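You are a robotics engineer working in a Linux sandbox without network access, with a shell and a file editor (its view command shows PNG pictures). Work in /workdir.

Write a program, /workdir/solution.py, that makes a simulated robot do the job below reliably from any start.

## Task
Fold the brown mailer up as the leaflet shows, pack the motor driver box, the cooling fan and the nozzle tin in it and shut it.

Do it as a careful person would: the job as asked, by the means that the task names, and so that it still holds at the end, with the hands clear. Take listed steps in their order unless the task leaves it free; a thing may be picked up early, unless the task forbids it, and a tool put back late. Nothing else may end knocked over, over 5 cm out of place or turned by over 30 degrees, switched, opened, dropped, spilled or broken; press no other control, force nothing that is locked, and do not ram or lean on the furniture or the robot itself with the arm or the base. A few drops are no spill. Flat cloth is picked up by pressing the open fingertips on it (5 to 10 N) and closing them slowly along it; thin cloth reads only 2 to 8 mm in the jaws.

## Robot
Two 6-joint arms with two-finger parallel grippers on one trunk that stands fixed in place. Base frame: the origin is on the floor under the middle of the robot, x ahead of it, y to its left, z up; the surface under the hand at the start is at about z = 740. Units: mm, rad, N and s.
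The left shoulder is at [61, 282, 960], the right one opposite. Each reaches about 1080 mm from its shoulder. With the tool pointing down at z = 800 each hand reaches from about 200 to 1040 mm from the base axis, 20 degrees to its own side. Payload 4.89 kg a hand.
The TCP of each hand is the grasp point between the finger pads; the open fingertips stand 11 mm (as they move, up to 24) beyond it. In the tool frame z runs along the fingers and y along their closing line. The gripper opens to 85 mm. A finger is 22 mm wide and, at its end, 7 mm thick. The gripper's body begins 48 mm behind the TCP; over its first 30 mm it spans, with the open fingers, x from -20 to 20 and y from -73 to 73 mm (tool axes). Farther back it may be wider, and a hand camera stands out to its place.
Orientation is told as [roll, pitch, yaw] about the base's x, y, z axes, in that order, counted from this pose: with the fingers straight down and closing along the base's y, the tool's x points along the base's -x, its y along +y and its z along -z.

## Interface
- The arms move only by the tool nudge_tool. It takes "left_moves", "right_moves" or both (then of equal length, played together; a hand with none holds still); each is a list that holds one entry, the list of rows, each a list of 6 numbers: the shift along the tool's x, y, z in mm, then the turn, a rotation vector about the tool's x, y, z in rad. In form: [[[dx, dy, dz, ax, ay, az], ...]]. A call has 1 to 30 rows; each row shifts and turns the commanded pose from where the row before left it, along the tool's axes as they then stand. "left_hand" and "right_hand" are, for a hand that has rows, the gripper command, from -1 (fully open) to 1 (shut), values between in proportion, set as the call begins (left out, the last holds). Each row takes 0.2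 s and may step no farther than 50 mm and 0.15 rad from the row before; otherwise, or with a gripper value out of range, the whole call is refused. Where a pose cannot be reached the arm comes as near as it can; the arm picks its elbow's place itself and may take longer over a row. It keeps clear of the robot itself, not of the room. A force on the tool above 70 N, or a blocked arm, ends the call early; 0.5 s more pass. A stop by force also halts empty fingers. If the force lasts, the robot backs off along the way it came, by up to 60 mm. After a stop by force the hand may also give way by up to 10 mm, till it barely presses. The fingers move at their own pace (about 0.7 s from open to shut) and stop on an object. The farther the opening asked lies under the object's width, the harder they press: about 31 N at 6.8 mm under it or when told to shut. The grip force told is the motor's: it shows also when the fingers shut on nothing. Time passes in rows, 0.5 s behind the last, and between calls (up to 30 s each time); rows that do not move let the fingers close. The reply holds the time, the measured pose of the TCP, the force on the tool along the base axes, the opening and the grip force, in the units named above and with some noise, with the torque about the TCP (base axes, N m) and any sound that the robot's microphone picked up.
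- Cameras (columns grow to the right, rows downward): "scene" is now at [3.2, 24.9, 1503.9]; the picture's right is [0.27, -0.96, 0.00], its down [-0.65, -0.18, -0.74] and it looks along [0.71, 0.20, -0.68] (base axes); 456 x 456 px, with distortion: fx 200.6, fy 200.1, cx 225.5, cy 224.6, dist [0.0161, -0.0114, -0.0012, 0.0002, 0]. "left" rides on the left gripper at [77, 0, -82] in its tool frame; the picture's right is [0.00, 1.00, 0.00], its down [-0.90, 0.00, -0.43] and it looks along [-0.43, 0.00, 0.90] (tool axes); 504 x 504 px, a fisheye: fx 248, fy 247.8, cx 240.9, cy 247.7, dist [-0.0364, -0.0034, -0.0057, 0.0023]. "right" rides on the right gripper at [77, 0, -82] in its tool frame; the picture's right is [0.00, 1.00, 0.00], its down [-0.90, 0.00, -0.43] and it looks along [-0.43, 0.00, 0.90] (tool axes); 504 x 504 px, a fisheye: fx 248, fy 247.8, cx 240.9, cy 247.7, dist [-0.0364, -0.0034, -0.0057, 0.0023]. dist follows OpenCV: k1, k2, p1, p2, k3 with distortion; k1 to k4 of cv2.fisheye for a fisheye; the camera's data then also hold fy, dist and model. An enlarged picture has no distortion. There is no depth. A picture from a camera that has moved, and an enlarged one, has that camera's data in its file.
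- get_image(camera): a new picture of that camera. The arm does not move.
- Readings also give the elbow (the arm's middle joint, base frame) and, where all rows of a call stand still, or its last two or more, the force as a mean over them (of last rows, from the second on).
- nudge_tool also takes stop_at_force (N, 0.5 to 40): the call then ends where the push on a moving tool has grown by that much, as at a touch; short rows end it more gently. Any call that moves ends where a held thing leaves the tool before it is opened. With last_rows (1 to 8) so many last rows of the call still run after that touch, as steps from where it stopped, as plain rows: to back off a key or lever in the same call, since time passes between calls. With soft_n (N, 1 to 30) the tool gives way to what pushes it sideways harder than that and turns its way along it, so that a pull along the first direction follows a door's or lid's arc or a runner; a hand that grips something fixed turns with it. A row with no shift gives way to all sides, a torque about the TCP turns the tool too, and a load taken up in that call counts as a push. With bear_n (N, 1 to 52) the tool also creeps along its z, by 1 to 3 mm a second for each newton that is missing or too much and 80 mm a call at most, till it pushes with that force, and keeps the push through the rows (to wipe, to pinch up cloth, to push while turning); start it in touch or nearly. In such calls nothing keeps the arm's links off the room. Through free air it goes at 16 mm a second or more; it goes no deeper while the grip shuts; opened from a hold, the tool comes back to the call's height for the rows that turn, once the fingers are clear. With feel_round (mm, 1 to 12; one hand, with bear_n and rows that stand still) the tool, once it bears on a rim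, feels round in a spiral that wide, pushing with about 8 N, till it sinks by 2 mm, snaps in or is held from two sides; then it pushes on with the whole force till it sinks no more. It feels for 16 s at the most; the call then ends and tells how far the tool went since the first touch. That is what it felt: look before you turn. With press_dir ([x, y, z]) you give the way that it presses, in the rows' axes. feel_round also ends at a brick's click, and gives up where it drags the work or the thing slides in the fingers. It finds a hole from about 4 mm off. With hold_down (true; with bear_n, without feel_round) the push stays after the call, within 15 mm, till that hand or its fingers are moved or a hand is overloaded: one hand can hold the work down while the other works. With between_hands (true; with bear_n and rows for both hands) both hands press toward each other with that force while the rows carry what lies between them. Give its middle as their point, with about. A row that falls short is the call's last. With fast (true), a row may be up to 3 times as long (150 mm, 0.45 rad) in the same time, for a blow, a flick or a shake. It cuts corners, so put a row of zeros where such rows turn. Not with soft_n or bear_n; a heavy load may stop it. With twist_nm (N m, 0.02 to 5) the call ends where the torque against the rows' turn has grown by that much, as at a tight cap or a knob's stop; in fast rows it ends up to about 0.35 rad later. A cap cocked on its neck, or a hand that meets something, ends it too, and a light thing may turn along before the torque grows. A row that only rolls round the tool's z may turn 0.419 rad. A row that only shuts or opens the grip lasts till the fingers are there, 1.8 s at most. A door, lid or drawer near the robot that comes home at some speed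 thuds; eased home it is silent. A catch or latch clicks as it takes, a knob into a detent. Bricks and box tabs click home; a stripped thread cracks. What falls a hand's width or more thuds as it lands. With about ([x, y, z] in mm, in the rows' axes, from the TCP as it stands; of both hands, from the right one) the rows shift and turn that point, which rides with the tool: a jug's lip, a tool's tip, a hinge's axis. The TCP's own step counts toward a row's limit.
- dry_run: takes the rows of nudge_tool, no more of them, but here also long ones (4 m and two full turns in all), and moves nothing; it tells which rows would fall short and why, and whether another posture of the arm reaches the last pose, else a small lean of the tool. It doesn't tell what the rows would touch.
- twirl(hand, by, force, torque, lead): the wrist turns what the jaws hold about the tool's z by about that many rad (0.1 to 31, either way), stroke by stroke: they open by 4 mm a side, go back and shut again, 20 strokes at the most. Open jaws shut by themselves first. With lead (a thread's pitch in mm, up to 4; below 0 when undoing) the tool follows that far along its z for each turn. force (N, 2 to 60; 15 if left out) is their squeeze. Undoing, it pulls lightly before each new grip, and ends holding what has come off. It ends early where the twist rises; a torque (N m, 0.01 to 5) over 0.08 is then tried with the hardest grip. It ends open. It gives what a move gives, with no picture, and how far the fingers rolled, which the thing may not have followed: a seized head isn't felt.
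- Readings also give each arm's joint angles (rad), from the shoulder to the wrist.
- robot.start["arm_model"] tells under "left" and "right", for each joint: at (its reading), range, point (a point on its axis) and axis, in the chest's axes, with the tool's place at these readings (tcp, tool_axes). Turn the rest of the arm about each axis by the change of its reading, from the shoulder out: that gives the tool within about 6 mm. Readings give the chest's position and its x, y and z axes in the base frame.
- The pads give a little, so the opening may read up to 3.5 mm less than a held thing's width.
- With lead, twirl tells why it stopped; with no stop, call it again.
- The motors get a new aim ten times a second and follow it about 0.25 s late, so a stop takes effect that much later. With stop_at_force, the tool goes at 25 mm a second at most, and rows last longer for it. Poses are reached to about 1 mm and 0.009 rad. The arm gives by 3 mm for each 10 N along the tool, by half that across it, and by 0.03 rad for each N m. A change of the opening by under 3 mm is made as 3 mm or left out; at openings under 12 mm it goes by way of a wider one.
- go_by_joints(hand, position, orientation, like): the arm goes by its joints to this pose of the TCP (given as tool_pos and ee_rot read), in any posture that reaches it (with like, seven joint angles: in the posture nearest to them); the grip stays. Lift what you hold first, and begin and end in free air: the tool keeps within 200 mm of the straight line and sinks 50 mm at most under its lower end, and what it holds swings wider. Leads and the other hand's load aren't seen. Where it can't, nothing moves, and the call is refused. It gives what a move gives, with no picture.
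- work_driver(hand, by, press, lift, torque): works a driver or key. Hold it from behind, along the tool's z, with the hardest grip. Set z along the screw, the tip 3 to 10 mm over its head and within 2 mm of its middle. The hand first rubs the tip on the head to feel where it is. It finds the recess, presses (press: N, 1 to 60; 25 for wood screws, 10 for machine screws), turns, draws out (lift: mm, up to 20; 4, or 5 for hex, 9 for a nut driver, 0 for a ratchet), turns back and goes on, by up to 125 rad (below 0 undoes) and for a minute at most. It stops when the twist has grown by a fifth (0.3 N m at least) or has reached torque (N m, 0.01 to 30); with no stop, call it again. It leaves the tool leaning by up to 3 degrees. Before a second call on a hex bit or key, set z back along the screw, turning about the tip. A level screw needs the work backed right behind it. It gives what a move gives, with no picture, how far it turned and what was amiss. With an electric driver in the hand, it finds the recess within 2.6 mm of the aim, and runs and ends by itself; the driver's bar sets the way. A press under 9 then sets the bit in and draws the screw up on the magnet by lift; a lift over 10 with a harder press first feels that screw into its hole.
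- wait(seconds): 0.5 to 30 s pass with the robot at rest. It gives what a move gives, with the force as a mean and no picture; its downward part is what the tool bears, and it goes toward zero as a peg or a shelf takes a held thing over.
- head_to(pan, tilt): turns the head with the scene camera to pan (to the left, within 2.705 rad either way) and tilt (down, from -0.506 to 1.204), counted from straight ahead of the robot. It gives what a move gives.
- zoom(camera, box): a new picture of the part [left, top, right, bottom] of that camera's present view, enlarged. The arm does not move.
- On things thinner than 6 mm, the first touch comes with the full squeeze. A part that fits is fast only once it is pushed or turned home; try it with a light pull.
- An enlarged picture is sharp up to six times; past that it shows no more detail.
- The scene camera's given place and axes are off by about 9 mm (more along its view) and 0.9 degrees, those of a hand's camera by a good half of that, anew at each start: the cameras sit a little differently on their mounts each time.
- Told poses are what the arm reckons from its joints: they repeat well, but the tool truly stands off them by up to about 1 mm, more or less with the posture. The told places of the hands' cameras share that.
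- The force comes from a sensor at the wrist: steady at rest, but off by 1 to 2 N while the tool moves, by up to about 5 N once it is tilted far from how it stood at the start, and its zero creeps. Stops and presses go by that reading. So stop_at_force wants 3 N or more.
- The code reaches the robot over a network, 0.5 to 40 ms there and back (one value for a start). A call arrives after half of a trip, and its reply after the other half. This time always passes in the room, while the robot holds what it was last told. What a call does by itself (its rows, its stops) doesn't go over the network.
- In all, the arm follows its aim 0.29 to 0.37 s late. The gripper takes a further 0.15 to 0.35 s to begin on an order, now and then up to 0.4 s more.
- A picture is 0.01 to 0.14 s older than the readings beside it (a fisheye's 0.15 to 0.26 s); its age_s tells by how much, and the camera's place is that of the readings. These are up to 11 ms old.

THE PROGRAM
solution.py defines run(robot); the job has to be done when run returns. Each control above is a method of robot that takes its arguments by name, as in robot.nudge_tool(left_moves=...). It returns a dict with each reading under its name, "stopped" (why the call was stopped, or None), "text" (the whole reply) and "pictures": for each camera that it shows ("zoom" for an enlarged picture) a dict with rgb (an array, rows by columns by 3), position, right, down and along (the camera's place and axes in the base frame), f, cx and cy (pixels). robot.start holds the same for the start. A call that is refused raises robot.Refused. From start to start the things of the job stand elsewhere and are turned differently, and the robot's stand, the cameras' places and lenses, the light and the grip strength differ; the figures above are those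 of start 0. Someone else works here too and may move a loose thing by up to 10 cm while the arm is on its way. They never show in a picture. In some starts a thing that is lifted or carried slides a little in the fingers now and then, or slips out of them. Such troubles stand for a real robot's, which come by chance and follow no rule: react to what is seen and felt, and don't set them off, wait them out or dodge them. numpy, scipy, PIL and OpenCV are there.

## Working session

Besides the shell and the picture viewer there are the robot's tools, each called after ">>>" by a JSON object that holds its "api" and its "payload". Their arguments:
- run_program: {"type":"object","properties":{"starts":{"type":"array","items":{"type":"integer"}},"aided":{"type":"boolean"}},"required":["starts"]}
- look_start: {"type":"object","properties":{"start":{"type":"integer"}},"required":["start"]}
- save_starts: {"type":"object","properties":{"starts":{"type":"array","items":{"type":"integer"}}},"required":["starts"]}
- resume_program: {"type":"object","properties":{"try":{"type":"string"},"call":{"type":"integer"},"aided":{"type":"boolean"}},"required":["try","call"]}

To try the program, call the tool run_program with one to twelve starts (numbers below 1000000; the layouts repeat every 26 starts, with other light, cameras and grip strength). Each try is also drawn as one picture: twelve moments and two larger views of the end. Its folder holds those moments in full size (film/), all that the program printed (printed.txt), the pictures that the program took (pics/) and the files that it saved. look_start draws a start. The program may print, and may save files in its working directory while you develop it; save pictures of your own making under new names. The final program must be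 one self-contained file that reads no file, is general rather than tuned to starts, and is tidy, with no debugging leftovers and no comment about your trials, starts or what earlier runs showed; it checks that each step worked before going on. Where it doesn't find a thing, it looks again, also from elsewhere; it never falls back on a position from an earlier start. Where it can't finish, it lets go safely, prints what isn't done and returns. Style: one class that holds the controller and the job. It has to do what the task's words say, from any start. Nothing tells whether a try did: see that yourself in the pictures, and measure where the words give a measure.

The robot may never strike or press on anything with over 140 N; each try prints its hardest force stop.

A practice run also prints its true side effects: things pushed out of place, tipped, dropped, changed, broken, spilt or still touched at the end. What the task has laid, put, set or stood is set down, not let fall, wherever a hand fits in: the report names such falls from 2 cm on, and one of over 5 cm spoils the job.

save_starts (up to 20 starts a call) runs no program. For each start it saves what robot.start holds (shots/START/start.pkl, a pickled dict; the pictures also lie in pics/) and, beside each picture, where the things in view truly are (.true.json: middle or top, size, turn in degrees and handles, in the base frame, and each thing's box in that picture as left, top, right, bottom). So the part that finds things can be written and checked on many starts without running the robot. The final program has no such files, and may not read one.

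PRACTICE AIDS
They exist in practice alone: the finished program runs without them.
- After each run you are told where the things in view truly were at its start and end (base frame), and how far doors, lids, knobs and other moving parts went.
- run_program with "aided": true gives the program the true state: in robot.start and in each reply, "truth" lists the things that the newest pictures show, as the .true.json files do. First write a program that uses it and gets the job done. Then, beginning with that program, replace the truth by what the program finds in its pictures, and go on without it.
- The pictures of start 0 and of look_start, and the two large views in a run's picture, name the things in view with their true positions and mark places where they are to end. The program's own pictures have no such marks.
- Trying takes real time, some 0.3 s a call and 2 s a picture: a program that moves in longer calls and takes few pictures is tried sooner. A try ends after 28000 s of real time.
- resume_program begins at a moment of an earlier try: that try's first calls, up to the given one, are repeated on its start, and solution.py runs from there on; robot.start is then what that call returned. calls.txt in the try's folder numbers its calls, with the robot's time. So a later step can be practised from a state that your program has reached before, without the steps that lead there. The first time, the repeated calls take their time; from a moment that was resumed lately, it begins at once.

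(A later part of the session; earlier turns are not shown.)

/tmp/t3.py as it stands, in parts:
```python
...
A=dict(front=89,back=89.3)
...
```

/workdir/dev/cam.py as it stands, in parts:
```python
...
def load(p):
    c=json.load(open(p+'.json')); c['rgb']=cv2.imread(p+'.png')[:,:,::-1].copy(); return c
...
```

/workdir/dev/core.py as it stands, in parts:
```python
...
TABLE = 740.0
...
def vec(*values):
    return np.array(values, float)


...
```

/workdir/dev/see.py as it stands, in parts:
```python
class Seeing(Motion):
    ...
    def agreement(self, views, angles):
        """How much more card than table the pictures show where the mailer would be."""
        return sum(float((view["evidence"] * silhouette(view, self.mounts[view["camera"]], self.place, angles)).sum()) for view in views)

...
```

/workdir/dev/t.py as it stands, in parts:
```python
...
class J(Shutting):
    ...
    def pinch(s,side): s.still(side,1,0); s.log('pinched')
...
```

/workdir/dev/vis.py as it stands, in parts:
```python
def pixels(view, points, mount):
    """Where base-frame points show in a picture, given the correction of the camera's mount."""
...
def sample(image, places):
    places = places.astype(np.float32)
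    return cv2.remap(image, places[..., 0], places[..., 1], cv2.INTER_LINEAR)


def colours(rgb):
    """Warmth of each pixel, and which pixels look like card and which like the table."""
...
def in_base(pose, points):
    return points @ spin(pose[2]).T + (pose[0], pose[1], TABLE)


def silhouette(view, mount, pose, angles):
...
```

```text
truly, at the start (base frame, mm): brown mailer middle [735.0, -69.0, 741.0], turned -79.0 degrees; motor driver box middle [799.0, 282.0, 748.0], turned -26.0 degrees; brown mailer inside top [738.0, -68.0, 743.0], turned -79.0 degrees; cooling fan middle [895.0, -328.0, 748.0], turned 71.0 degrees; nozzle tin middle [665.0, -276.0, 748.0], turned -151.0 degrees; brown mailer left inner wall middle [695.0, 125.0, 741.0], turned to 0.0 degrees (shut 90.0, open 0.0); brown mailer left wall top middle [703.0, 89.0, 741.0], turned to 0.0 degrees (shut 90.0, open 0.0); brown mailer left front ear middle [625.0, 21.0, 741.0], turned to -0.0 degrees (shut 90.0, open 0.0); brown mailer left outer wall middle [710.0, 52.0, 741.0], turned to -0.0 degrees (shut 90.0, open 0.0); brown mailer right front ear middle [668.0, -195.0, 741.0], turned to -0.0 degrees (shut 90.0, open 0.0); brown mailer left back ear middle [801.0, 57.0, 741.0], turned to 0.0 degrees (shut 90.0, open 0.0); brown mailer right inner wall middle [774.0, -263.0, 741.0], turned to 0.0 degrees (shut 90.0, open 0.0); brown mailer right wall top middle [766.0, -227.0, 741.0], turned to 0.0 degrees (shut 90.0, open 0.0); brown mailer front wall middle [646.0, -87.0, 741.0], turned to 0.0 degrees (shut 90.0, open 0.0); brown mailer right outer wall middle [759.0, -190.0, 741.0], turned to -0.0 degrees (shut 90.0, open 0.0); brown mailer back wall middle [824.0, -51.0, 741.0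], turned to -0.0 degrees (shut 90.0, open 0.0)
truly, at the end (base frame, mm): brown mailer middle [708.0, 9.0, 741.0], turned -99.0 degrees; brown mailer right wall top middle [696.0, -75.0, 810.0], turned to 92.6 degrees (shut 90.0, open 0.0); brown mailer left wall top middle [721.0, 93.0, 810.0], turned to 92.9 degrees (shut 90.0, open 0.0); brown mailer right outer wall middle [695.0, -79.0, 776.0], turned to 89.6 degrees (shut 90.0, open 0.0); brown mailer right front ear middle [664.0, -71.0, 775.0], turned to 89.5 degrees (shut 90.0, open 0.0); brown mailer left outer wall middle [722.0, 96.0, 776.0], turned to 89.6 degrees (shut 90.0, open 0.0); brown mailer right lid wing middle [699.0, -66.0, 783.0], turned to 93.7 degrees (shut 90.0, open 0.0); brown mailer right inner wall middle [696.0, -72.0, 776.0], turned to 86.8 degrees (shut 90.0, open 0.0); brown mailer left lid wing middle [721.0, 83.0, 783.0], turned to 93.8 degrees (shut 90.0, open 0.0); brown mailer left inner wall middle [720.0, 89.0, 776.0], turned to 86.5 degrees (shut 90.0, open 0.0); brown mailer lid middle [709.0, 9.0, 808.0], turned to 91.5 degrees (shut 90.0, open 0.0); brown mailer front wall middle [652.0, 17.0, 776.0], turned to 89.4 degrees (shut 90.0, open 0.0); brown mailer tuck flap middle [655.0, 17.0, 775.0], turned to 88.1 degrees (shut 90.0, open 0.0)
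truly, parts that move: brown mailer left inner wall turns from 90 (shut) to 0 (open) degrees: 0 at the start, 0 to 136.1 on the way, 86.5 at the end; brown mailer left wall top turns from 90 (shut) to 0 (open) degrees: 0 at the start, -1.3 to 94.9 on the way, 92.9 at the end; brown mailer left front ear turns from 90 (shut) to 0 (open) degrees: -0 at the start, -78.8 to 172 on the way, 89.5 at the end; brown mailer left outer wall turns from 90 (shut) to 0 (open) degrees: -0 at the start, -0.1 to 90.5 on the way, 89.6 at the end; brown mailer right front ear turns from 90 (shut) to 0 (open) degrees: -0 at the start, -78.8 to 170.2 on the way, 89.5 at the end; brown mailer left back ear turns from 90 (shut) to 0 (open) degrees: 0 at the start, -72.8 to 172 on the way, 89.5 at the end; brown mailer right inner wall turns from 90 (shut) to 0 (open) degrees: 0 at the start, 0 to 131.6 on the way, 86.8 at the end; brown mailer right wall top turns from 90 (shut) to 0 (open) degrees: 0 at the start, -0.2 to 95.2 on the way, 92.6 at the end
Trying again, because the right front ear stands at only -19 degrees.
trouble #203 t270 off[-0.   0.3 -0.1] rfe=88
  >> 285 heard: click, click
  >> 343 heard: click, click
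The mailer is folded, packed and shut.

start 71: the program ran to its end; ended at 735 s after 537 calls; force stops 0; side effects: none; picture: runs/048_start71/film.png
truly, at the start (base frame, mm): brown mailer middle [748.0, -1.0, 741.0], turned -113.0 degrees; motor driver box middle [669.0, 342.0, 748.0], turned 139.0 degrees; brown mailer inside top [751.0, -3.0, 743.0], turned -113.0 degrees; cooling fan middle [796.0, -321.0, 748.0], turned 80.0 degrees; nozzle tin middle [681.0, -328.0, 748.0], turned -176.0 degrees; brown mailer left front ear middle [708.0, 135.0, 741.0], turned to -0.0 degrees (shut 90.0, open 0.0); brown mailer front wall middle [664.0, 34.0, 741.0], turned to 0.0 degrees (shut 90.0, open 0.0); brown mailer right front ear middle [622.0, -68.0, 741.0], turned to -0.0 degrees (shut 90.0, open 0.0); brown mailer right inner wall middle [670.0, -184.0, 741.0], turned to 0.0 degrees (shut 90.0, open 0.0); brown mailer left outer wall middle [795.0, 112.0, 741.0], turned to -0.0 degrees (shut 90.0, open 0.0); brown mailer left wall top middle [810.0, 147.0, 741.0], turned to 0.0 degrees (shut 90.0, open 0.0); brown mailer right wall top middle [685.0, -150.0, 741.0], turned to 0.0 degrees (shut 90.0, open 0.0); brown mailer left inner wall middle [825.0, 181.0, 741.0], turned to 0.0 degrees (shut 90.0, open 0.0); brown mailer right back ear middle [787.0, -138.0, 741.0], turned to 0.0 degrees (shut 90.0, open 0.0); brown mailer right outer wall middle [700.0, -115.0, 741.0], turned to -0.0 degrees (shut 90.0, open 0.0); brown mailer right lid wing middle [874.0, -166.0, 741.0], turned to 0.0 degrees (shut 90.0, open 0.0)
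truly, at the end (base frame, mm): brown mailer middle [698.0, 15.0, 741.0], turned -99.0 degrees; brown mailer right wall top middle [684.0, -69.0, 810.0], turned to 93.1 degrees (shut 90.0, open 0.0); brown mailer left wall top middle [712.0, 99.0, 810.0], turned to 93.0 degrees (shut 90.0, open 0.0); brown mailer right front ear middle [653.0, -64.0, 775.0], turned to 89.5 degrees (shut 90.0, open 0.0); brown mailer right outer wall middle [684.0, -72.0, 776.0], turned to 89.6 degrees (shut 90.0, open 0.0); brown mailer right lid wing middle [688.0, -60.0, 783.0], turned to 93.8 degrees (shut 90.0, open 0.0); brown mailer left outer wall middle [713.0, 102.0, 776.0], turned to 89.6 degrees (shut 90.0, open 0.0); brown mailer right inner wall middle [685.0, -65.0, 776.0], turned to 86.3 degrees (shut 90.0, open 0.0); brown mailer left lid wing middle [712.0, 88.0, 783.0], turned to 94.8 degrees (shut 90.0, open 0.0); brown mailer left inner wall middle [712.0, 95.0, 776.0], turned to 86.4 degrees (shut 90.0, open 0.0); brown mailer lid middle [699.0, 15.0, 808.0], turned to 91.5 degrees (shut 90.0, open 0.0); brown mailer front wall middle [642.0, 24.0, 776.0], turned to 89.3 degrees (shut 90.0, open 0.0); brown mailer tuck flap middle [645.0, 24.0, 775.0], turned to 88.1 degrees (shut 90.0, open 0.0)
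truly, parts that move: brown mailer left front ear turns from 90 (shut) to 0 (open) degrees: -0 at the start, -78.8 to 172 on the way, 89.5 at the end; brown mailer front wall turns from 90 (shut) to 0 (open) degrees: 0 at the start, 0 to 162 on the way, 89.3 at the end; brown mailer right front ear turns from 90 (shut) to 0 (open) degrees: -0 at the start, -78.8 to 169 on the way, 89.5 at the end; brown mailer right inner wall turns from 90 (shut) to 0 (open) degrees: 0 at the start, -0.1 to 132.9 on the way, 86.3 at the end; brown mailer left outer wall turns from 90 (shut) to 0 (open) degrees: -0 at the start, -0.1 to 90.4 on the way, 89.6 at the end; brown mailer left wall top turns from 90 (shut) to 0 (open) degrees: 0 at the start, -1.4 to 94.6 on the way, 93 at the end; brown mailer right wall top turns from 90 (shut) to 0 (open) degrees: 0 at the start, -0.1 to 95.2 on the way, 93.1 at the end; brown mailer left inner wall turns from 90 (shut) to 0 (open) degrees: 0 at the start, 0 to 135.9 on the way, 86.4 at the end
  >> 250 heard: click, click
  >> 308 heard: click, click
The mailer is folded, packed and shut.

start 53: the program ran to its end; ended at 839 s after 631 calls; force stops 0; side effects: none; picture: runs/048_start53/film.png
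truly, at the start (base frame, mm): brown mailer middle [769.0, 45.0, 741.0], turned -61.0 degrees; motor driver box middle [794.0, 341.0, 748.0], turned 162.0 degrees; brown mailer inside top [772.0, 47.0, 743.0], turned -61.0 degrees; cooling fan middle [801.0, -265.0, 748.0], turned 129.0 degrees; nozzle tin middle [719.0, -225.0, 748.0], turned -152.0 degrees; brown mailer left inner wall middle [672.0, 218.0, 741.0], turned to 0.0 degrees (shut 90.0, open 0.0); brown mailer left wall top middle [690.0, 185.0, 741.0], turned to 0.0 degrees (shut 90.0, open 0.0); brown mailer left outer wall middle [709.0, 152.0, 741.0], turned to -0.0 degrees (shut 90.0, open 0.0); brown mailer left back ear middle [793.0, 185.0, 741.0], turned to 0.0 degrees (shut 90.0, open 0.0); brown mailer left lid wing middle [876.0, 222.0, 741.0], turned to 0.0 degrees (shut 90.0, open 0.0); brown mailer left front ear middle [637.0, 97.0, 741.0], turned to -0.0 degrees (shut 90.0, open 0.0); brown mailer right front ear middle [744.0, -95.0, 741.0], turned to -0.0 degrees (shut 90.0, open 0.0); brown mailer back wall middle [848.0, 89.0, 741.0], turned to -0.0 degrees (shut 90.0, open 0.0); brown mailer lid middle [926.0, 133.0, 741.0], turned to -0.0 degrees (shut 90.0, open 0.0)
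truly, at the end (base frame, mm): brown mailer middle [717.0, 4.0, 741.0], turned -100.0 degrees; brown mailer right wall top middle [702.0, -80.0, 810.0], turned to 93.4 degrees (shut 90.0, open 0.0); brown mailer left wall top middle [732.0, 88.0, 810.0], turned to 92.7 degrees (shut 90.0, open 0.0); brown mailer right outer wall middle [702.0, -83.0, 776.0], turned to 89.6 degrees (shut 90.0, open 0.0); brown mailer right front ear middle [671.0, -74.0, 775.0], turned to 89.5 degrees (shut 90.0, open 0.0); brown mailer right lid wing middle [706.0, -70.0, 783.0], turned to 93.5 degrees (shut 90.0, open 0.0); brown mailer right inner wall middle [703.0, -76.0, 776.0], turned to 86.0 degrees (shut 90.0, open 0.0); brown mailer left outer wall middle [733.0, 91.0, 776.0], turned to 89.6 degrees (shut 90.0, open 0.0); brown mailer left lid wing middle [732.0, 78.0, 783.0], turned to 94.0 degrees (shut 90.0, open 0.0); brown mailer left inner wall middle [732.0, 84.0, 776.0], turned to 86.7 degrees (shut 90.0, open 0.0); brown mailer lid middle [718.0, 4.0, 808.0], turned to 91.5 degrees (shut 90.0, open 0.0); brown mailer front wall middle [661.0, 14.0, 776.0], turned to 89.4 degrees (shut 90.0, open 0.0); brown mailer tuck flap middle [664.0, 14.0, 775.0], turned to 88.1 degrees (shut 90.0, open 0.0)
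truly, parts that move: brown mailer left inner wall turns from 90 (shut) to 0 (open) degrees: 0 at the start, -0.1 to 134.3 on the way, 86.7 at the end; brown mailer left wall top turns from 90 (shut) to 0 (open) degrees: 0 at the start, -1.4 to 94.6 on the way, 92.7 at the end; brown mailer left outer wall turns from 90 (shut) to 0 (open) degrees: -0 at the start, -1.8 to 90.4 on the way, 89.6 at the end; brown mailer left back ear turns from 90 (shut) to 0 (open) degrees: 0 at the start, -57.1 to 172 on the way, 89.5 at the end; brown mailer left lid wing turns from 90 (shut) to 0 (open) degrees: 0 at the start, 0 to 172 on the way, 94 at the end; brown mailer left front ear turns from 90 (shut) to 0 (open) degrees: -0 at the start, -78.8 to 172 on the way, 89.5 at the end; brown mailer right front ear turns from 90 (shut) to 0 (open) degrees: -0 at the start, -78.8 to 168.2 on the way, 89.5 at the end; brown mailer back wall turns from 90 (shut) to 0 (open) degrees: -0 at the start, -0 to 155.6 on the way, 90.9 at the end
  >> 268 heard: click, click
  >> 326 heard: click, click
Trying again, because the lid stands at only 84 degrees.
trouble #551 t761 off[ 0.5  0.2 -0.2]
Trying again, because the lid does not go home.
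trouble #591 t801 off[ 0.2  0.1 -0.3]
The mailer is folded, packed and shut.

start 61: the program ran to its end; ended at 774 s after 590 calls; force stops 0; side effects: none; picture: runs/048_start61/film.png
truly, at the start (base frame, mm): brown mailer middle [775.0, 57.0, 741.0], turned -126.0 degrees; motor driver box middle [671.0, 286.0, 748.0], turned -148.0 degrees; brown mailer inside top [778.0, 54.0, 743.0], turned -126.0 degrees; cooling fan middle [682.0, -228.0, 748.0], turned -171.0 degrees; nozzle tin middle [803.0, -251.0, 748.0], turned 165.0 degrees; brown mailer right inner wall middle [658.0, -103.0, 741.0], turned to 0.0 degrees (shut 90.0, open 0.0); brown mailer right wall top middle [680.0, -73.0, 741.0], turned to 0.0 degrees (shut 90.0, open 0.0); brown mailer right outer wall middle [702.0, -43.0, 741.0], turned to -0.0 degrees (shut 90.0, open 0.0); brown mailer right front ear middle [638.0, 21.0, 741.0], turned to -0.0 degrees (shut 90.0, open 0.0); brown mailer front wall middle [702.0, 110.0, 741.0], turned to 0.0 degrees (shut 90.0, open 0.0); brown mailer right back ear middle [782.0, -85.0, 741.0], turned to 0.0 degrees (shut 90.0, open 0.0); brown mailer left front ear middle [768.0, 198.0, 741.0], turned to -0.0 degrees (shut 90.0, open 0.0); brown mailer right lid wing middle [860.0, -133.0, 741.0], turned to 0.0 degrees (shut 90.0, open 0.0); brown mailer left outer wall middle [848.0, 156.0, 741.0], turned to -0.0 degrees (shut 90.0, open 0.0); brown mailer back wall middle [848.0, 3.0, 741.0], turned to -0.0 degrees (shut 90.0, open 0.0); brown mailer left wall top middle [870.0, 186.0, 741.0], turned to 0.0 degrees (shut 90.0, open 0.0)
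truly, at the end (base frame, mm): brown mailer middle [700.0, 39.0, 741.0], turned -99.0 degrees; motor driver box middle [710.0, 78.0, 751.0], turned 172.0 degrees; brown mailer inside top [704.0, 38.0, 743.0], turned -99.0 degrees; cooling fan middle [725.0, 13.0, 751.0], turned 174.0 degrees; nozzle tin middle [672.0, 22.0, 751.0], turned 145.0 degrees; brown mailer right lid wing middle [729.0, -68.0, 865.0], turned to 16.0 degrees (shut 90.0, open 0.0); brown mailer left lid wing middle [766.0, 132.0, 865.0], turned to -0.0 degrees (shut 90.0, open 0.0); brown mailer right wall top middle [687.0, -45.0, 810.0], turned to 93.6 degrees (shut 90.0, open 0.0); brown mailer left wall top middle [712.0, 123.0, 810.0], turned to 93.2 degrees (shut 90.0, open 0.0); brown mailer tuck flap middle [720.0, 36.0, 935.0], turned to 55.3 degrees (shut 90.0, open 0.0); brown mailer left front ear middle [682.0, 128.0, 774.0], turned to 89.5 degrees (shut 90.0, open 0.0); brown mailer right front ear middle [656.0, -41.0, 774.0], turned to 89.5 degrees (shut 90.0, open 0.0); brown mailer right outer wall middle [686.0, -49.0, 776.0], turned to 89.6 degrees (shut 90.0, open 0.0); brown mailer left outer wall middle [713.0, 126.0, 776.0], turned to 89.6 degrees (shut 90.0, open 0.0); brown mailer right inner wall middle [688.0, -42.0, 776.0], turned to 85.8 degrees (shut 90.0, open 0.0); brown mailer left inner wall middle [712.0, 119.0, 776.0], turned to 86.2 degrees (shut 90.0, open 0.0)
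truly, parts that move: brown mailer right inner wall turns from 90 (shut) to 0 (open) degrees: 0 at the start, 0 to 131.4 on the way, 85.8 at the end; brown mailer right wall top turns from 90 (shut) to 0 (open) degrees: 0 at the start, -0.4 to 94.9 on the way, 93.6 at the end; brown mailer right outer wall turns from 90 (shut) to 0 (open) degrees: -0 at the start, -0 to 90.4 on the way, 89.6 at the end; brown mailer right front ear turns from 90 (shut) to 0 (open) degrees: -0 at the start, -78.8 to 169.8 on the way, 89.5 at the end; brown mailer front wall turns from 90 (shut) to 0 (open) degrees: 0 at the start, 0 to 161.9 on the way, 90.4 at the end; brown mailer right back ear turns from 90 (shut) to 0 (open) degrees: 0 at the start, -71.5 to 168 on the way, 89.5 at the end; brown mailer left front ear turns from 90 (shut) to 0 (open) degrees: -0 at the start, -78.8 to 172 on the way, 89.5 at the end; brown mailer right lid wing turns from 90 (shut) to 0 (open) degrees: 0 at the start, 0 to 49.1 on the way, 16 at the end
Trying again, because stopped in row 2 (right hand): the held thing left the tool; the commanded pose is now the measured one.
trouble #64 t87 off[-1.5  0.   0.2]
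  >> 273 heard: click, click
  >> 331 heard: click, click
Trying again, because the tuck stands at only -6 degrees.
trouble #477 t638 off[ 0.  -0.3 -0.2] back=91 lid=-2 rw=16 tuck=55
  >> 513 the right forearm leant on something, up to 29 N
Trying again, because stopped in row 12 (right hand): the arm was blocked (forearm on something outside); the commanded pose is now the measured one.
trouble #513 t680 off[-0.6  0.7 -0.2] tuck=93
  >> 515 the right forearm leant on something, up to 15 N
  >> 549 the right forearm leant on something, up to 40 N
Trying again, because stopped in row 11 (right hand): the arm was blocked (forearm on something outside); the commanded pose is now the measured one.
trouble #549 t721 off[-0.9  0.5 -0. ] tuck=89
  >> 551 the right forearm leant on something, up to 23 N
  >> 585 the right forearm leant on something, up to 45 N
Stopped, because stopped in row 11 (right hand): the arm was blocked (forearm on something outside); the commanded pose is now the measured one. Not done: fold the tuck flap; fold the right wing; fold the left wing; shut the lid.
trouble #585 t762 off[-0.  -0.5 -0.4] tuck=89
  >> 587 the right forearm leant on something, up to 20 N

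start 74: the program ran to its end; ended at 827 s after 599 calls; force stops 0; side effects: none; picture: runs/048_start74/film.png
truly, at the start (base frame, mm): brown mailer middle [708.0, -41.0, 741.0], turned -89.0 degrees; motor driver box middle [861.0, 219.0, 748.0], turned -173.0 degrees; brown mailer inside top [712.0, -41.0, 743.0], turned -89.0 degrees; cooling fan middle [755.0, -345.0, 748.0], turned 143.0 degrees; nozzle tin middle [947.0, -241.0, 748.0], turned -53.0 degrees; brown mailer right inner wall middle [710.0, -239.0, 741.0], turned to 0.0 degrees (shut 90.0, open 0.0); brown mailer right wall top middle [709.0, -201.0, 741.0], turned to 0.0 degrees (shut 90.0, open 0.0); brown mailer right front ear middle [619.0, -152.0, 741.0], turned to -0.0 degrees (shut 90.0, open 0.0); brown mailer right outer wall middle [709.0, -164.0, 741.0], turned to -0.0 degrees (shut 90.0, open 0.0); brown mailer left inner wall middle [706.0, 158.0, 741.0], turned to 0.0 degrees (shut 90.0, open 0.0); brown mailer left wall top middle [706.0, 120.0, 741.0], turned to 0.0 degrees (shut 90.0, open 0.0); brown mailer left outer wall middle [706.0, 82.0, 741.0], turned to -0.0 degrees (shut 90.0, open 0.0); brown mailer left front ear middle [617.0, 69.0, 741.0], turned to -0.0 degrees (shut 90.0, open 0.0); brown mailer right back ear middle [798.0, -150.0, 741.0], turned to 0.0 degrees (shut 90.0, open 0.0); brown mailer front wall middle [617.0, -41.0, 741.0], turned to -0.0 degrees (shut 90.0, open 0.0); brown mailer left back ear middle [796.0, 70.0, 741.0], turned to 0.0 degrees (shut 90.0, open 0.0)
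truly, at the end (base frame, mm): brown mailer middle [716.0, 19.0, 741.0], turned -101.0 degrees; brown mailer right wall top middle [700.0, -65.0, 810.0], turned to 93.5 degrees (shut 90.0, open 0.0); brown mailer left wall top middle [731.0, 103.0, 810.0], turned to 93.0 degrees (shut 90.0, open 0.0); brown mailer right outer wall middle [699.0, -68.0, 776.0], turned to 89.6 degrees (shut 90.0, open 0.0); brown mailer right front ear middle [669.0, -59.0, 775.0], turned to 89.5 degrees (shut 90.0, open 0.0); brown mailer right lid wing middle [704.0, -55.0, 783.0], turned to 94.6 degrees (shut 90.0, open 0.0); brown mailer right inner wall middle [701.0, -61.0, 776.0], turned to 85.9 degrees (shut 90.0, open 0.0); brown mailer left outer wall middle [732.0, 106.0, 776.0], turned to 89.6 degrees (shut 90.0, open 0.0); brown mailer left lid wing middle [731.0, 92.0, 783.0], turned to 94.1 degrees (shut 90.0, open 0.0); brown mailer left inner wall middle [731.0, 99.0, 776.0], turned to 86.3 degrees (shut 90.0, open 0.0); brown mailer lid middle [716.0, 19.0, 808.0], turned to 91.5 degrees (shut 90.0, open 0.0); brown mailer front wall middle [660.0, 29.0, 776.0], turned to 89.4 degrees (shut 90.0, open 0.0); brown mailer tuck flap middle [663.0, 29.0, 775.0], turned to 88.1 degrees (shut 90.0, open 0.0)
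truly, parts that move: brown mailer right inner wall turns from 90 (shut) to 0 (open) degrees: 0 at the start, 0 to 130.8 on the way, 85.9 at the end; brown mailer right wall top turns from 90 (shut) to 0 (open) degrees: 0 at the start, -0.1 to 94.9 on the way, 93.5 at the end; brown mailer right front ear turns from 90 (shut) to 0 (open) degrees: -0 at the start, -78.9 to 168.8 on the way, 89.5 at the end; brown mailer right outer wall turns from 90 (shut) to 0 (open) degrees: -0 at the start, -0 to 90.4 on the way, 89.6 at the end; brown mailer left inner wall turns from 90 (shut) to 0 (open) degrees: 0 at the start, 0 to 135.1 on the way, 86.3 at the end; brown mailer left wall top turns from 90 (shut) to 0 (open) degrees: 0 at the start, -1.2 to 94.4 on the way, 93 at the end; brown mailer left outer wall turns from 90 (shut) to 0 (open) degrees: -0 at the start, -0 to 90.5 on the way, 89.6 at the end; brown mailer left front ear turns from 90 (shut) to 0 (open) degrees: -0 at the start, -78.9 to 172 on the way, 89.5 at the end
  >> 234 heard: click, click
  >> 292 heard: click, click
Trying again, because the lid stands at only 84 degrees.
trouble #523 t746 off[-0.6  0.2 -0.3]
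Trying again, because the lid stands at only 84 degrees.
trouble #559 t786 off[-0.8  0.4 -0.2]
The mailer is folded, packed and shut.
```

```bash
cd /workdir
cat > /tmp/p.py <<'E'
import pickle,glob
ims=[]
for s,n in ((58,203),(61,477),(53,551),(74,523)):
    L=next(l for l in pickle.load(open(f'runs/048_start{s}/locs.pkl','rb')) if l['n']==n)
    views=L['views']; name=list(L['expected'])[0]
    j=J.__new__(J); j.mounts=L['mounts']; j.origin=vec(*L['est'][:2],TABLE); j.yaw=L['est'][2]; A=dict(L['angles']); row=[]
    print(s,name,L['A'][name],A[name],L['true']-L['est'])
    for v in views:
        v['rgb']=v['rgb'].astype(np.float32); _,c,t=colours(v['rgb']); v['evidence']=c.astype(np.float32)-t
        print([round(j.agreement([v],{**A,name:t})-j.agreement([v],{**A,name:L['A'][name]})) for t in (-20,-5,20,40,55,70,80,84,87,90,96)])
        im=np.uint8(v['rgb'][...,::-1]*0.6); im[c,1]+=90; im[t,0]+=90
        for a,col in ((A[name],(0,0,255)),(L['A'][name],(255,255,255))):
            m=silhouette(v,j.mounts[v['camera']],j.place,{**A,name:a}); cv2.drawContours(im,cv2.findContours(m,0,1)[0],-1,col)
        row.append(cv2.resize(im,(440,440)))
    ims.append(np.hstack(row))
cv2.imwrite('/tmp/m.png',np.vstack(ims[:3]))
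E
python3 dev/t.py "$(cat /tmp/p.py)"; grep -B8 -m1 trouble runs/048_start56/locs.txt | cut -c1-170;  grep -A3 "lid pressed" runs/048_start53/locs.txt | cut -c1-170
```

```text
58 right_front_ear 87.8 -18.534575359261513 [ 0.3 -0.  -0.1]
[108, 2, 0, 0, 0, 0, 0, 0, 0, 0, 0]
[490, -230, -524, -464, -264, -27, 38, 25, -1, -24, -60]
[-108, -71, -80, -77, -60, -40, -15, -11, 0, 0, 11]
61 tuck 55.2 -6.0 [-0.3  0.  -0.2]
[337, -225, -1762, -1524, -1, 17, 17, 17, 17, 31, 31]
[-2291, -1377, -203, 170, -2, -663, -1384, -1745, -1997, -2305, -2938]
[3498, 3416, 2520, 1217, 28, -45, 352, 327, 286, 259, -7]
53 lid 81.2 84.0 [ 0.1 -0.6 -0.2]
[-11894, -10772, -6895, -2425, -60, 0, 0, 0, 0, 0, 0]
[-3786, -3423, -2129, -659, -400, -144, -18, 18, 17, 17, 27]
[-3350, -2747, -1397, -776, -543, -279, -31, 11, 0, 0, 2]
74 lid 80.0 84.0 [ 0.4  0.6 -0.3]
[-12052, -10886, -7065, -2628, -180, -16, 0, 29, 29, 29, 29]
[-3960, -3601, -2256, -717, -423, -150, 0, 25, 19, 19, 19]
[-3310, -2693, -1289, -749, -528, -265, 0, 56, 43, 52, 52]
loc #102 n452 err[-0.6  0.6 -0.2] 
STEP raise the back wall #104 t139 off[-0.6  0.6 -0.2] 
loc #109 n375 err[-0.1  0.6 -0.3] 
held #113 t148 tip[  0.6 -34.2   4.1] F[-2.2 -2.1 40.7] w86/4 off[ 0.   0.6 -0.3] 
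loc #117 n281 err[ 0.   0.  -0.2] 
edge #121 t158 tip[136.4 192.    0.7] F[6.2 0.5 3.9] w41/3 off[-0.1  0.  -0.1] 
peeled #122 t160 tip[112.1 192.   46.9] F[4.8 2.7 2.2] w40/3 off[-0.8  0.1  0.4] rw=50
loc #127 n276 err[-0.4 -0.2 -0.2] rw=20(-1)
trouble #130 t168 off[-0.9  0.1  0.2] back=3 lid=3 rw=28
lid pressed #543 t750 tip[  0.3 -40.1  87.2] F[-0.  -3.6 11.9] w0/33 off[-0.7  0.1 -0.4] lid=82 tuck=96
loc #551 n648 err[ 0.5  0.2 -0.2] lid=81(+3)
trouble #551 t761 off[ 0.5  0.2 -0.2] 
loc #558 n659 err[ 0.6  0.2 -0.2] 
--
lid pressed #579 t788 tip[  1.4 -39.3  86.4] F[ 0.4 -1.9 12.7] w0/30 off[ 0.7 -1.3  0.1] 
loc #587 n601 err[ 0.2  0.2 -0.3] lid=81(+12)
loc #591 n606 err[ 0.2  0.1 -0.3] tuck=97(-7)
trouble #591 t801 off[ 0.2  0.1 -0.3] 
--
lid pressed #619 t827 tip[ -0.8 -40.2  67.7] F[-0.3 -3.5 12.3] w0/31 off[ 0.1 -1.4  0.2] lid=92 tuck=88
loc #627 n555 err[ 0.5  1.1 -0. ] lid=92(-2)
loc #631 n532 err[ 0.4  0.9 -0.2] tuck=88(+2)
```

View /tmp/m.png

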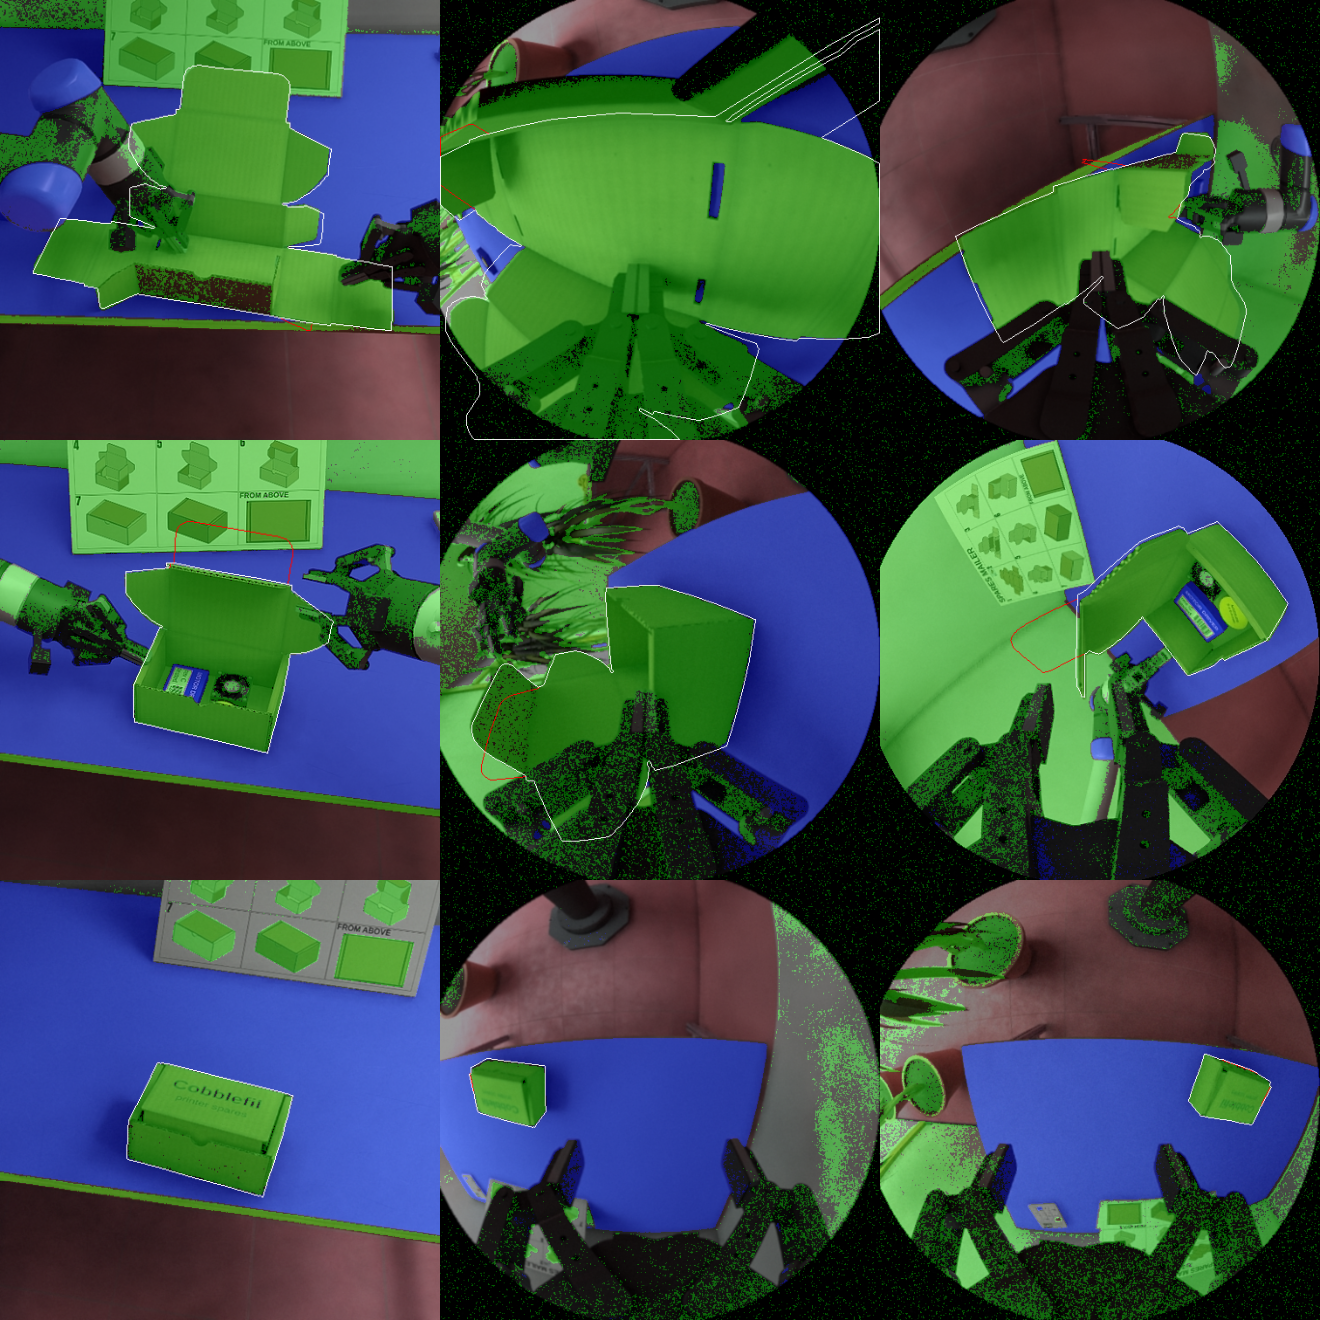

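```bash
cd /workdir && for s in 41 56 54 52 58 71 53 74 61; do echo == $s; grep -E "^set |opened|in tray" runs/048_start$s/locs.txt | tail -11 | grep -E "^set|in tray" | tail -5 | sed -E 's/ t[0-9]+//; s/motor driver box/D/; s/cooling fan/F/; s/nozzle tin/T/; s/in tray//' | cut -c1-70 | tr '\n' '|'; echo; grep -E "^(lid 90|lid pressed)" runs/048_start$s/locs.txt | cut -c1-130; done; grep -A8 "wing flat" runs/048_start74/locs.txt | grep -E "^loc.*w=9" | cut -c1-100
```

```text
== 41
 F 0.49 at [21.8 27.9] #386 err[-0.9 -0.9] 18 z751|set 6.2 #411 tip[ 18.2 -23.7  15.9] F[0.1 0.3 1.6] w45/27 off[ 0.3 -1.| D 0.40 at [ 7.2 -6.9] #420 err[-46.1   9.9] 9 z751| F 0.45 at [21.5 29.9] #420 err[-0.4 -2.9] 6 z751| T 0.90 at [ 18.7 -27.3] #420 err[-1.7 -1.1] -45 z751|
lid 90 #522 t737 tip[ -0.  -31.8  75.7] F[-0.6 -1.5  2.4] w56/0 off[ 0.8 -1.2 -0. ] lid=86 tuck=93
lid pressed #525 t743 tip[  0.3 -40.3  67.3] F[ 1.7 -2.9 12. ] w0/18 off[ 0.8 -1.2 -0. ] lid=92 tuck=88
== 56
 F 0.25 at [ 27.3 -52.8] #402 err[-3.8 80.4] 2 z751|set 0.6 #427 tip[ 18.4 -24.9  10.3] F[-0.4 -0.1  1.2] w45/38 off[-0.4 | D 0.38 at [13.2 -8.3] #436 err[-58.8  17.8] 28 z751| F 0.23 at [ 18.3 -15.7] #436 err[ 5.3 43.6] -34 z751| T 0.91 at [ 20.6 -25.5] #436 err[-2.9 -0.9] -31 z751|
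lid 90 #539 t756 tip[ -0.1 -32.3  76.7] F[0.3 0.2 3.5] w56/0 off[-1.2 -0.9  0.1] lid=86 tuck=94
lid pressed #542 t762 tip[ -0.8 -40.   67.3] F[ 0.9 -3.6 12. ] w0/29 off[-1.2 -0.9  0.1] lid=92 tuck=88
== 54
 F 0.49 at [22.1 27.6] #401 err[0.9 1.7] 21 z751|set 2.4 #426 tip[ 19.8 -26.2  12.1] F[ 0.4 -0.8  1.9] w45/31 off[ 0.4 | D 0.38 at [ 9.1 -6.7] #435 err[-53.8   8.4] 12 z751| F 0.48 at [23.8 29.9] #435 err[-0.8 -0.7] 3 z751| T 0.89 at [ 17.4 -27.7] #435 err[2.  0.7] -21 z751|
lid 90 #538 t751 tip[  0.1 -32.1  75.4] F[ 0.5 -0.7  3. ] w56/0 off[-0.3 -0.4  0.1] lid=87 tuck=92
lid pressed #541 t756 tip[ -0.5 -39.9  67.7] F[ 1.6 -0.8 12.1] w0/22 off[-0.3 -0.4  0.1] lid=91 tuck=88
== 52
 F 0.57 at [24.5 29.3] #398 err[-0.9  0.7] 31 z751|set 5.4 #423 tip[ 18.5 -24.9  15.1] F[0.2 0.4 1.7] w45/34 off[-0.2  1.| D 0.81 at [-41.8   3.8] #432 err[-0.8 -0.4] 1 z751| F 0.50 at [24.3 31.3] #432 err[-0.7 -1.4] 4 z751| T 0.88 at [ 20.5 -26.6] #432 err[-1.1  1.6] -45 z751|
lid 90 #535 t771 tip[  0.1 -31.4  76.4] F[ 0.7 -0.3  3. ] w56/0 off[-0.8 -0.9  0.5] lid=86 tuck=93
lid pressed #538 t777 tip[  0.6 -39.5  67.5] F[ 1.7 -2.1 11.6] w0/30 off[-0.8 -0.9  0.5] lid=92 tuck=88
== 58
 F 0.68 at [23.5 27.4] #426 err[0.1 1.3] 11 z751|set 5.8 #451 tip[ 17.3 -25.6  15.5] F[ 0.5 -0.3  0.9] w45/33 off[ 0.4 | D 0.80 at [-43.    4.3] #460 err[1.3 0.3] 0 z751| F 0.52 at [24.1 30.5] #460 err[-0.4 -2. ] 2 z751| T 0.76 at [ 17.8 -26.9] #460 err[0.  2.1] 12 z751|
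lid 90 #563 t788 tip[ -0.2 -32.3  75.5] F[ 0.2 -0.6  2.3] w56/1 off[-1. -1. -0.] lid=86 tuck=93
lid pressed #566 t794 tip[  0.2 -40.7  67.2] F[ 0.8 -4.  12.7] w0/24 off[-1. -1. -0.] lid=92 tuck=88
== 71
 F 0.45 at [21.6 26.3] #385 err[-0.3  1.9] 10 z751|set -0.1 #410 tip[ 19.1 -24.5   9.6] F[-0.4  0.2  0.3] w45/32 off[-0.4| D 0.38 at [ 9.3 -6.4] #419 err[-53.6  10.4] 7 z751| F 0.38 at [23.2 28.6] #419 err[-1.8 -0.4] -2 z751| T 0.94 at [ 21.1 -26.6] #419 err[-2.   0.6] -18 z751|
lid 90 #522 t716 tip[ -0.4 -31.7  76.1] F[-0.4 -0.4  1.9] w56/0 off[-1.  -0.5  0.6] lid=86 tuck=93
lid pressed #525 t722 tip[ -0.5 -39.4  68. ] F[ 1.7 -2.2 12.8] w0/23 off[-1.  -0.5  0.6] lid=92 tuck=88
== 53
 F 0.51 at [22.4 28.4] #403 err[0.4 0. ] 11 z751|set 3.0 #428 tip[ 18.4 -24.1  12.7] F[ 0.9 -0.   0.4] w45/40 off[ 0.7 | D 0.58 at [-45.4   4.1] #437 err[-0.3 -1.3] 0 z751| F 0.42 at [23.  30.5] #437 err[-0.2 -2.3] 2 z751| T 0.82 at [ 18.1 -27.2] #437 err[-0.5 -0.3] 7 z751|
lid 90 #539 t743 tip[  0.2 -29.1  80.5] F[ 0.3  3.4 10.1] w58/3 off[ 0.5 -1.6 -0.1] lid=80 tuck=99
lid pressed #543 t750 tip[  0.3 -40.1  87.2] F[-0.  -3.6 11.9] w0/33 off[-0.7  0.1 -0.4] lid=82 tuck=96
lid pressed #579 t788 tip[  1.4 -39.3  86.4] F[ 0.4 -1.9 12.7] w0/30 off[ 0.7 -1.3  0.1] 
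lid pressed #619 t827 tip[ -0.8 -40.2  67.7] F[-0.3 -3.5 12.3] w0/31 off[ 0.1 -1.4  0.2] lid=92 tuck=88
== 74
 F 0.11 at [-55.4 -51.2] #375 err[78.4 79. ] -17 z751|set 0.3 #400 tip[ 18.4 -24.5  10. ] F[0.  0.3 1.1] w44/22 off[ 0.4 -0.| D 0.37 at [12.1 -9.9] #409 err[-59.4  11.3] 27 z751| F 0.22 at [ 17.5 -17. ] #409 err[ 5.4 45. ] -41 z751| T 0.93 at [ 19.2 -25.9] #409 err[-0.9 -2. ] 17 z751|
lid 90 #512 t729 tip[  0.2 -29.6  80.7] F[-0.2  4.5  9.9] w58/4 off[-1.4 -0.6 -0.1] lid=80 tuck=99
lid pressed #515 t735 tip[ -0.1 -39.3  86.5] F[ 0.1 -0.4 11.1] w0/16 off[-1.4 -0.6 -0.1] 
lid pressed #551 t775 tip[  0.7 -40.5  86.7] F[ 0.3 -0.8 12.7] w0/16 off[-0.1 -0.4 -0.2] lid=81 tuck=97
lid pressed #587 t813 tip[ -0.6 -40.9  67.7] F[ 0.2 -3.  12.4] w0/12 off[-0.4 -0.6 -0.2] lid=92 tuck=88
== 61
 F 0.24 at [ 32.5 -53.7] #408 err[-11.4  82.3] 18 z751|set 5.7 #433 tip[ 18.4 -24.6  15.4] F[ 1. -0.  2.] w45/43 off[-0.2  0.| D 0.38 at [ 17.8 -49.9] #442 err[-58.6  54.7] -26 z751| F 0.24 at [ 18.9 -17.3] #442 err[ 2.5 45.9] -36 z751| T 0.88 at [ 20.5 -28.2] #442 err[-1.   2.8] -35 z751|
loc #467 n334 err[-0.4 -0.6 -0.2] rw=95(-11)
loc #504 n315 err[-1.  -0.4 -0.2] lw=95(+2)
```

```bash
cd /workdir && cat > /tmp/p.py <<'E'
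import pickle,glob
rows=[]
for d in ['048_start%d'%s for s in (41,56,54,52,58,71,53,74,61)]+['047_start33']:
    Ls=pickle.load(open(f'runs/{d}/locs.pkl','rb'))
    L=[l for l in Ls if len(l['state']['packed'])==3][0]
    out=''
    for L0 in (Ls[0],L):
      for v in L0['views']:
        w,c,t=colours(v['rgb']); m=cv2.erode(silhouette(v,L0['mounts'][v['camera']],L0['est'],L0['angles']),np.ones((5,5)))>0
        k=m&c&(v['rgb'].sum(2)>120)
        out+=' %s %.2f %.2f %.2f/%.2f'%(v['camera'][0],*np.percentile(w[k],(10,50,90)),np.median(w[t])) if k.sum()>50 else ' -'
    print(d[4:],out)
    v=L['views'][2]; p=pixels(v,in_base(L['est'],np.dstack([*np.meshgrid(np.arange(-100,100,.75),np.arange(75,-75,-.75)),np.full((200,267),19.)])),L['mounts']['right'])
    im=sample(v['rgb'],p); w=colours(im)[0]
    rows.append(np.vstack([im[...,::-1],cv2.applyColorMap(np.uint8(np.clip((w+.5)/1.5,0,1)*255),cv2.COLORMAP_JET)]))
cv2.imwrite('/tmp/m.png',np.vstack([np.hstack(rows[:5]),np.hstack(rows[5:])]))
E
python3 dev/t.py "$(cat /tmp/p.py)"
```

```text
start41  s 0.25 0.26 0.27/-0.24 l 0.25 0.26 0.27/-0.24 r 0.25 0.26 0.27/-0.23 s 0.25 0.27 0.33/-0.24 l 0.24 0.27 0.30/-0.24 r 0.25 0.28 0.30/-0.23
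start56  s 0.31 0.32 0.34/-0.16 l 0.24 0.25 0.26/-0.23 r 0.27 0.29 0.30/-0.19 s 0.27 0.33 0.36/-0.16 l 0.23 0.27 0.28/-0.23 r 0.26 0.30 0.32/-0.19
start54  s 0.21 0.23 0.24/-0.26 l 0.22 0.23 0.25/-0.24 r 0.23 0.25 0.26/-0.22 s 0.20 0.23 0.26/-0.26 l 0.20 0.24 0.27/-0.25 r 0.23 0.27 0.30/-0.22
start52  s 0.19 0.21 0.22/-0.28 l 0.20 0.22 0.23/-0.25 r 0.18 0.20 0.21/-0.26 s 0.19 0.22 0.24/-0.28 l 0.20 0.24 0.29/-0.25 r 0.20 0.22 0.25/-0.26
start58  s 0.22 0.25 0.27/-0.23 l 0.20 0.23 0.25/-0.25 r 0.20 0.21 0.24/-0.24 s 0.24 0.27 0.36/-0.23 l 0.22 0.25 0.31/-0.24 r 0.23 0.25 0.27/-0.24
start71  s 0.21 0.23 0.24/-0.26 l 0.27 0.29 0.30/-0.19 r 0.24 0.26 0.27/-0.22 s 0.22 0.24 0.27/-0.26 l 0.27 0.30 0.33/-0.19 r 0.24 0.27 0.29/-0.21
start53  s 0.19 0.21 0.23/-0.26 l 0.19 0.21 0.22/-0.28 r 0.22 0.24 0.26/-0.23 s 0.21 0.23 0.30/-0.26 l 0.20 0.22 0.28/-0.27 r 0.23 0.26 0.28/-0.22
start74  s 0.20 0.21 0.22/-0.29 l 0.21 0.23 0.24/-0.26 r 0.26 0.27 0.29/-0.21 s 0.20 0.22 0.28/-0.29 l 0.22 0.24 0.29/-0.26 r 0.25 0.29 0.31/-0.20
start61  s 0.26 0.27 0.28/-0.22 l 0.23 0.25 0.26/-0.23 r 0.25 0.26 0.27/-0.21 s 0.24 0.28 0.31/-0.22 l 0.23 0.27 0.29/-0.23 r 0.25 0.28 0.31/-0.21
start33  s 0.22 0.23 0.24/-0.25 l 0.21 0.22 0.24/-0.25 r 0.20 0.22 0.23/-0.23 s 0.22 0.24 0.26/-0.26 l 0.18 0.24 0.26/-0.25 r 0.22 0.24 0.26/-0.24
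```

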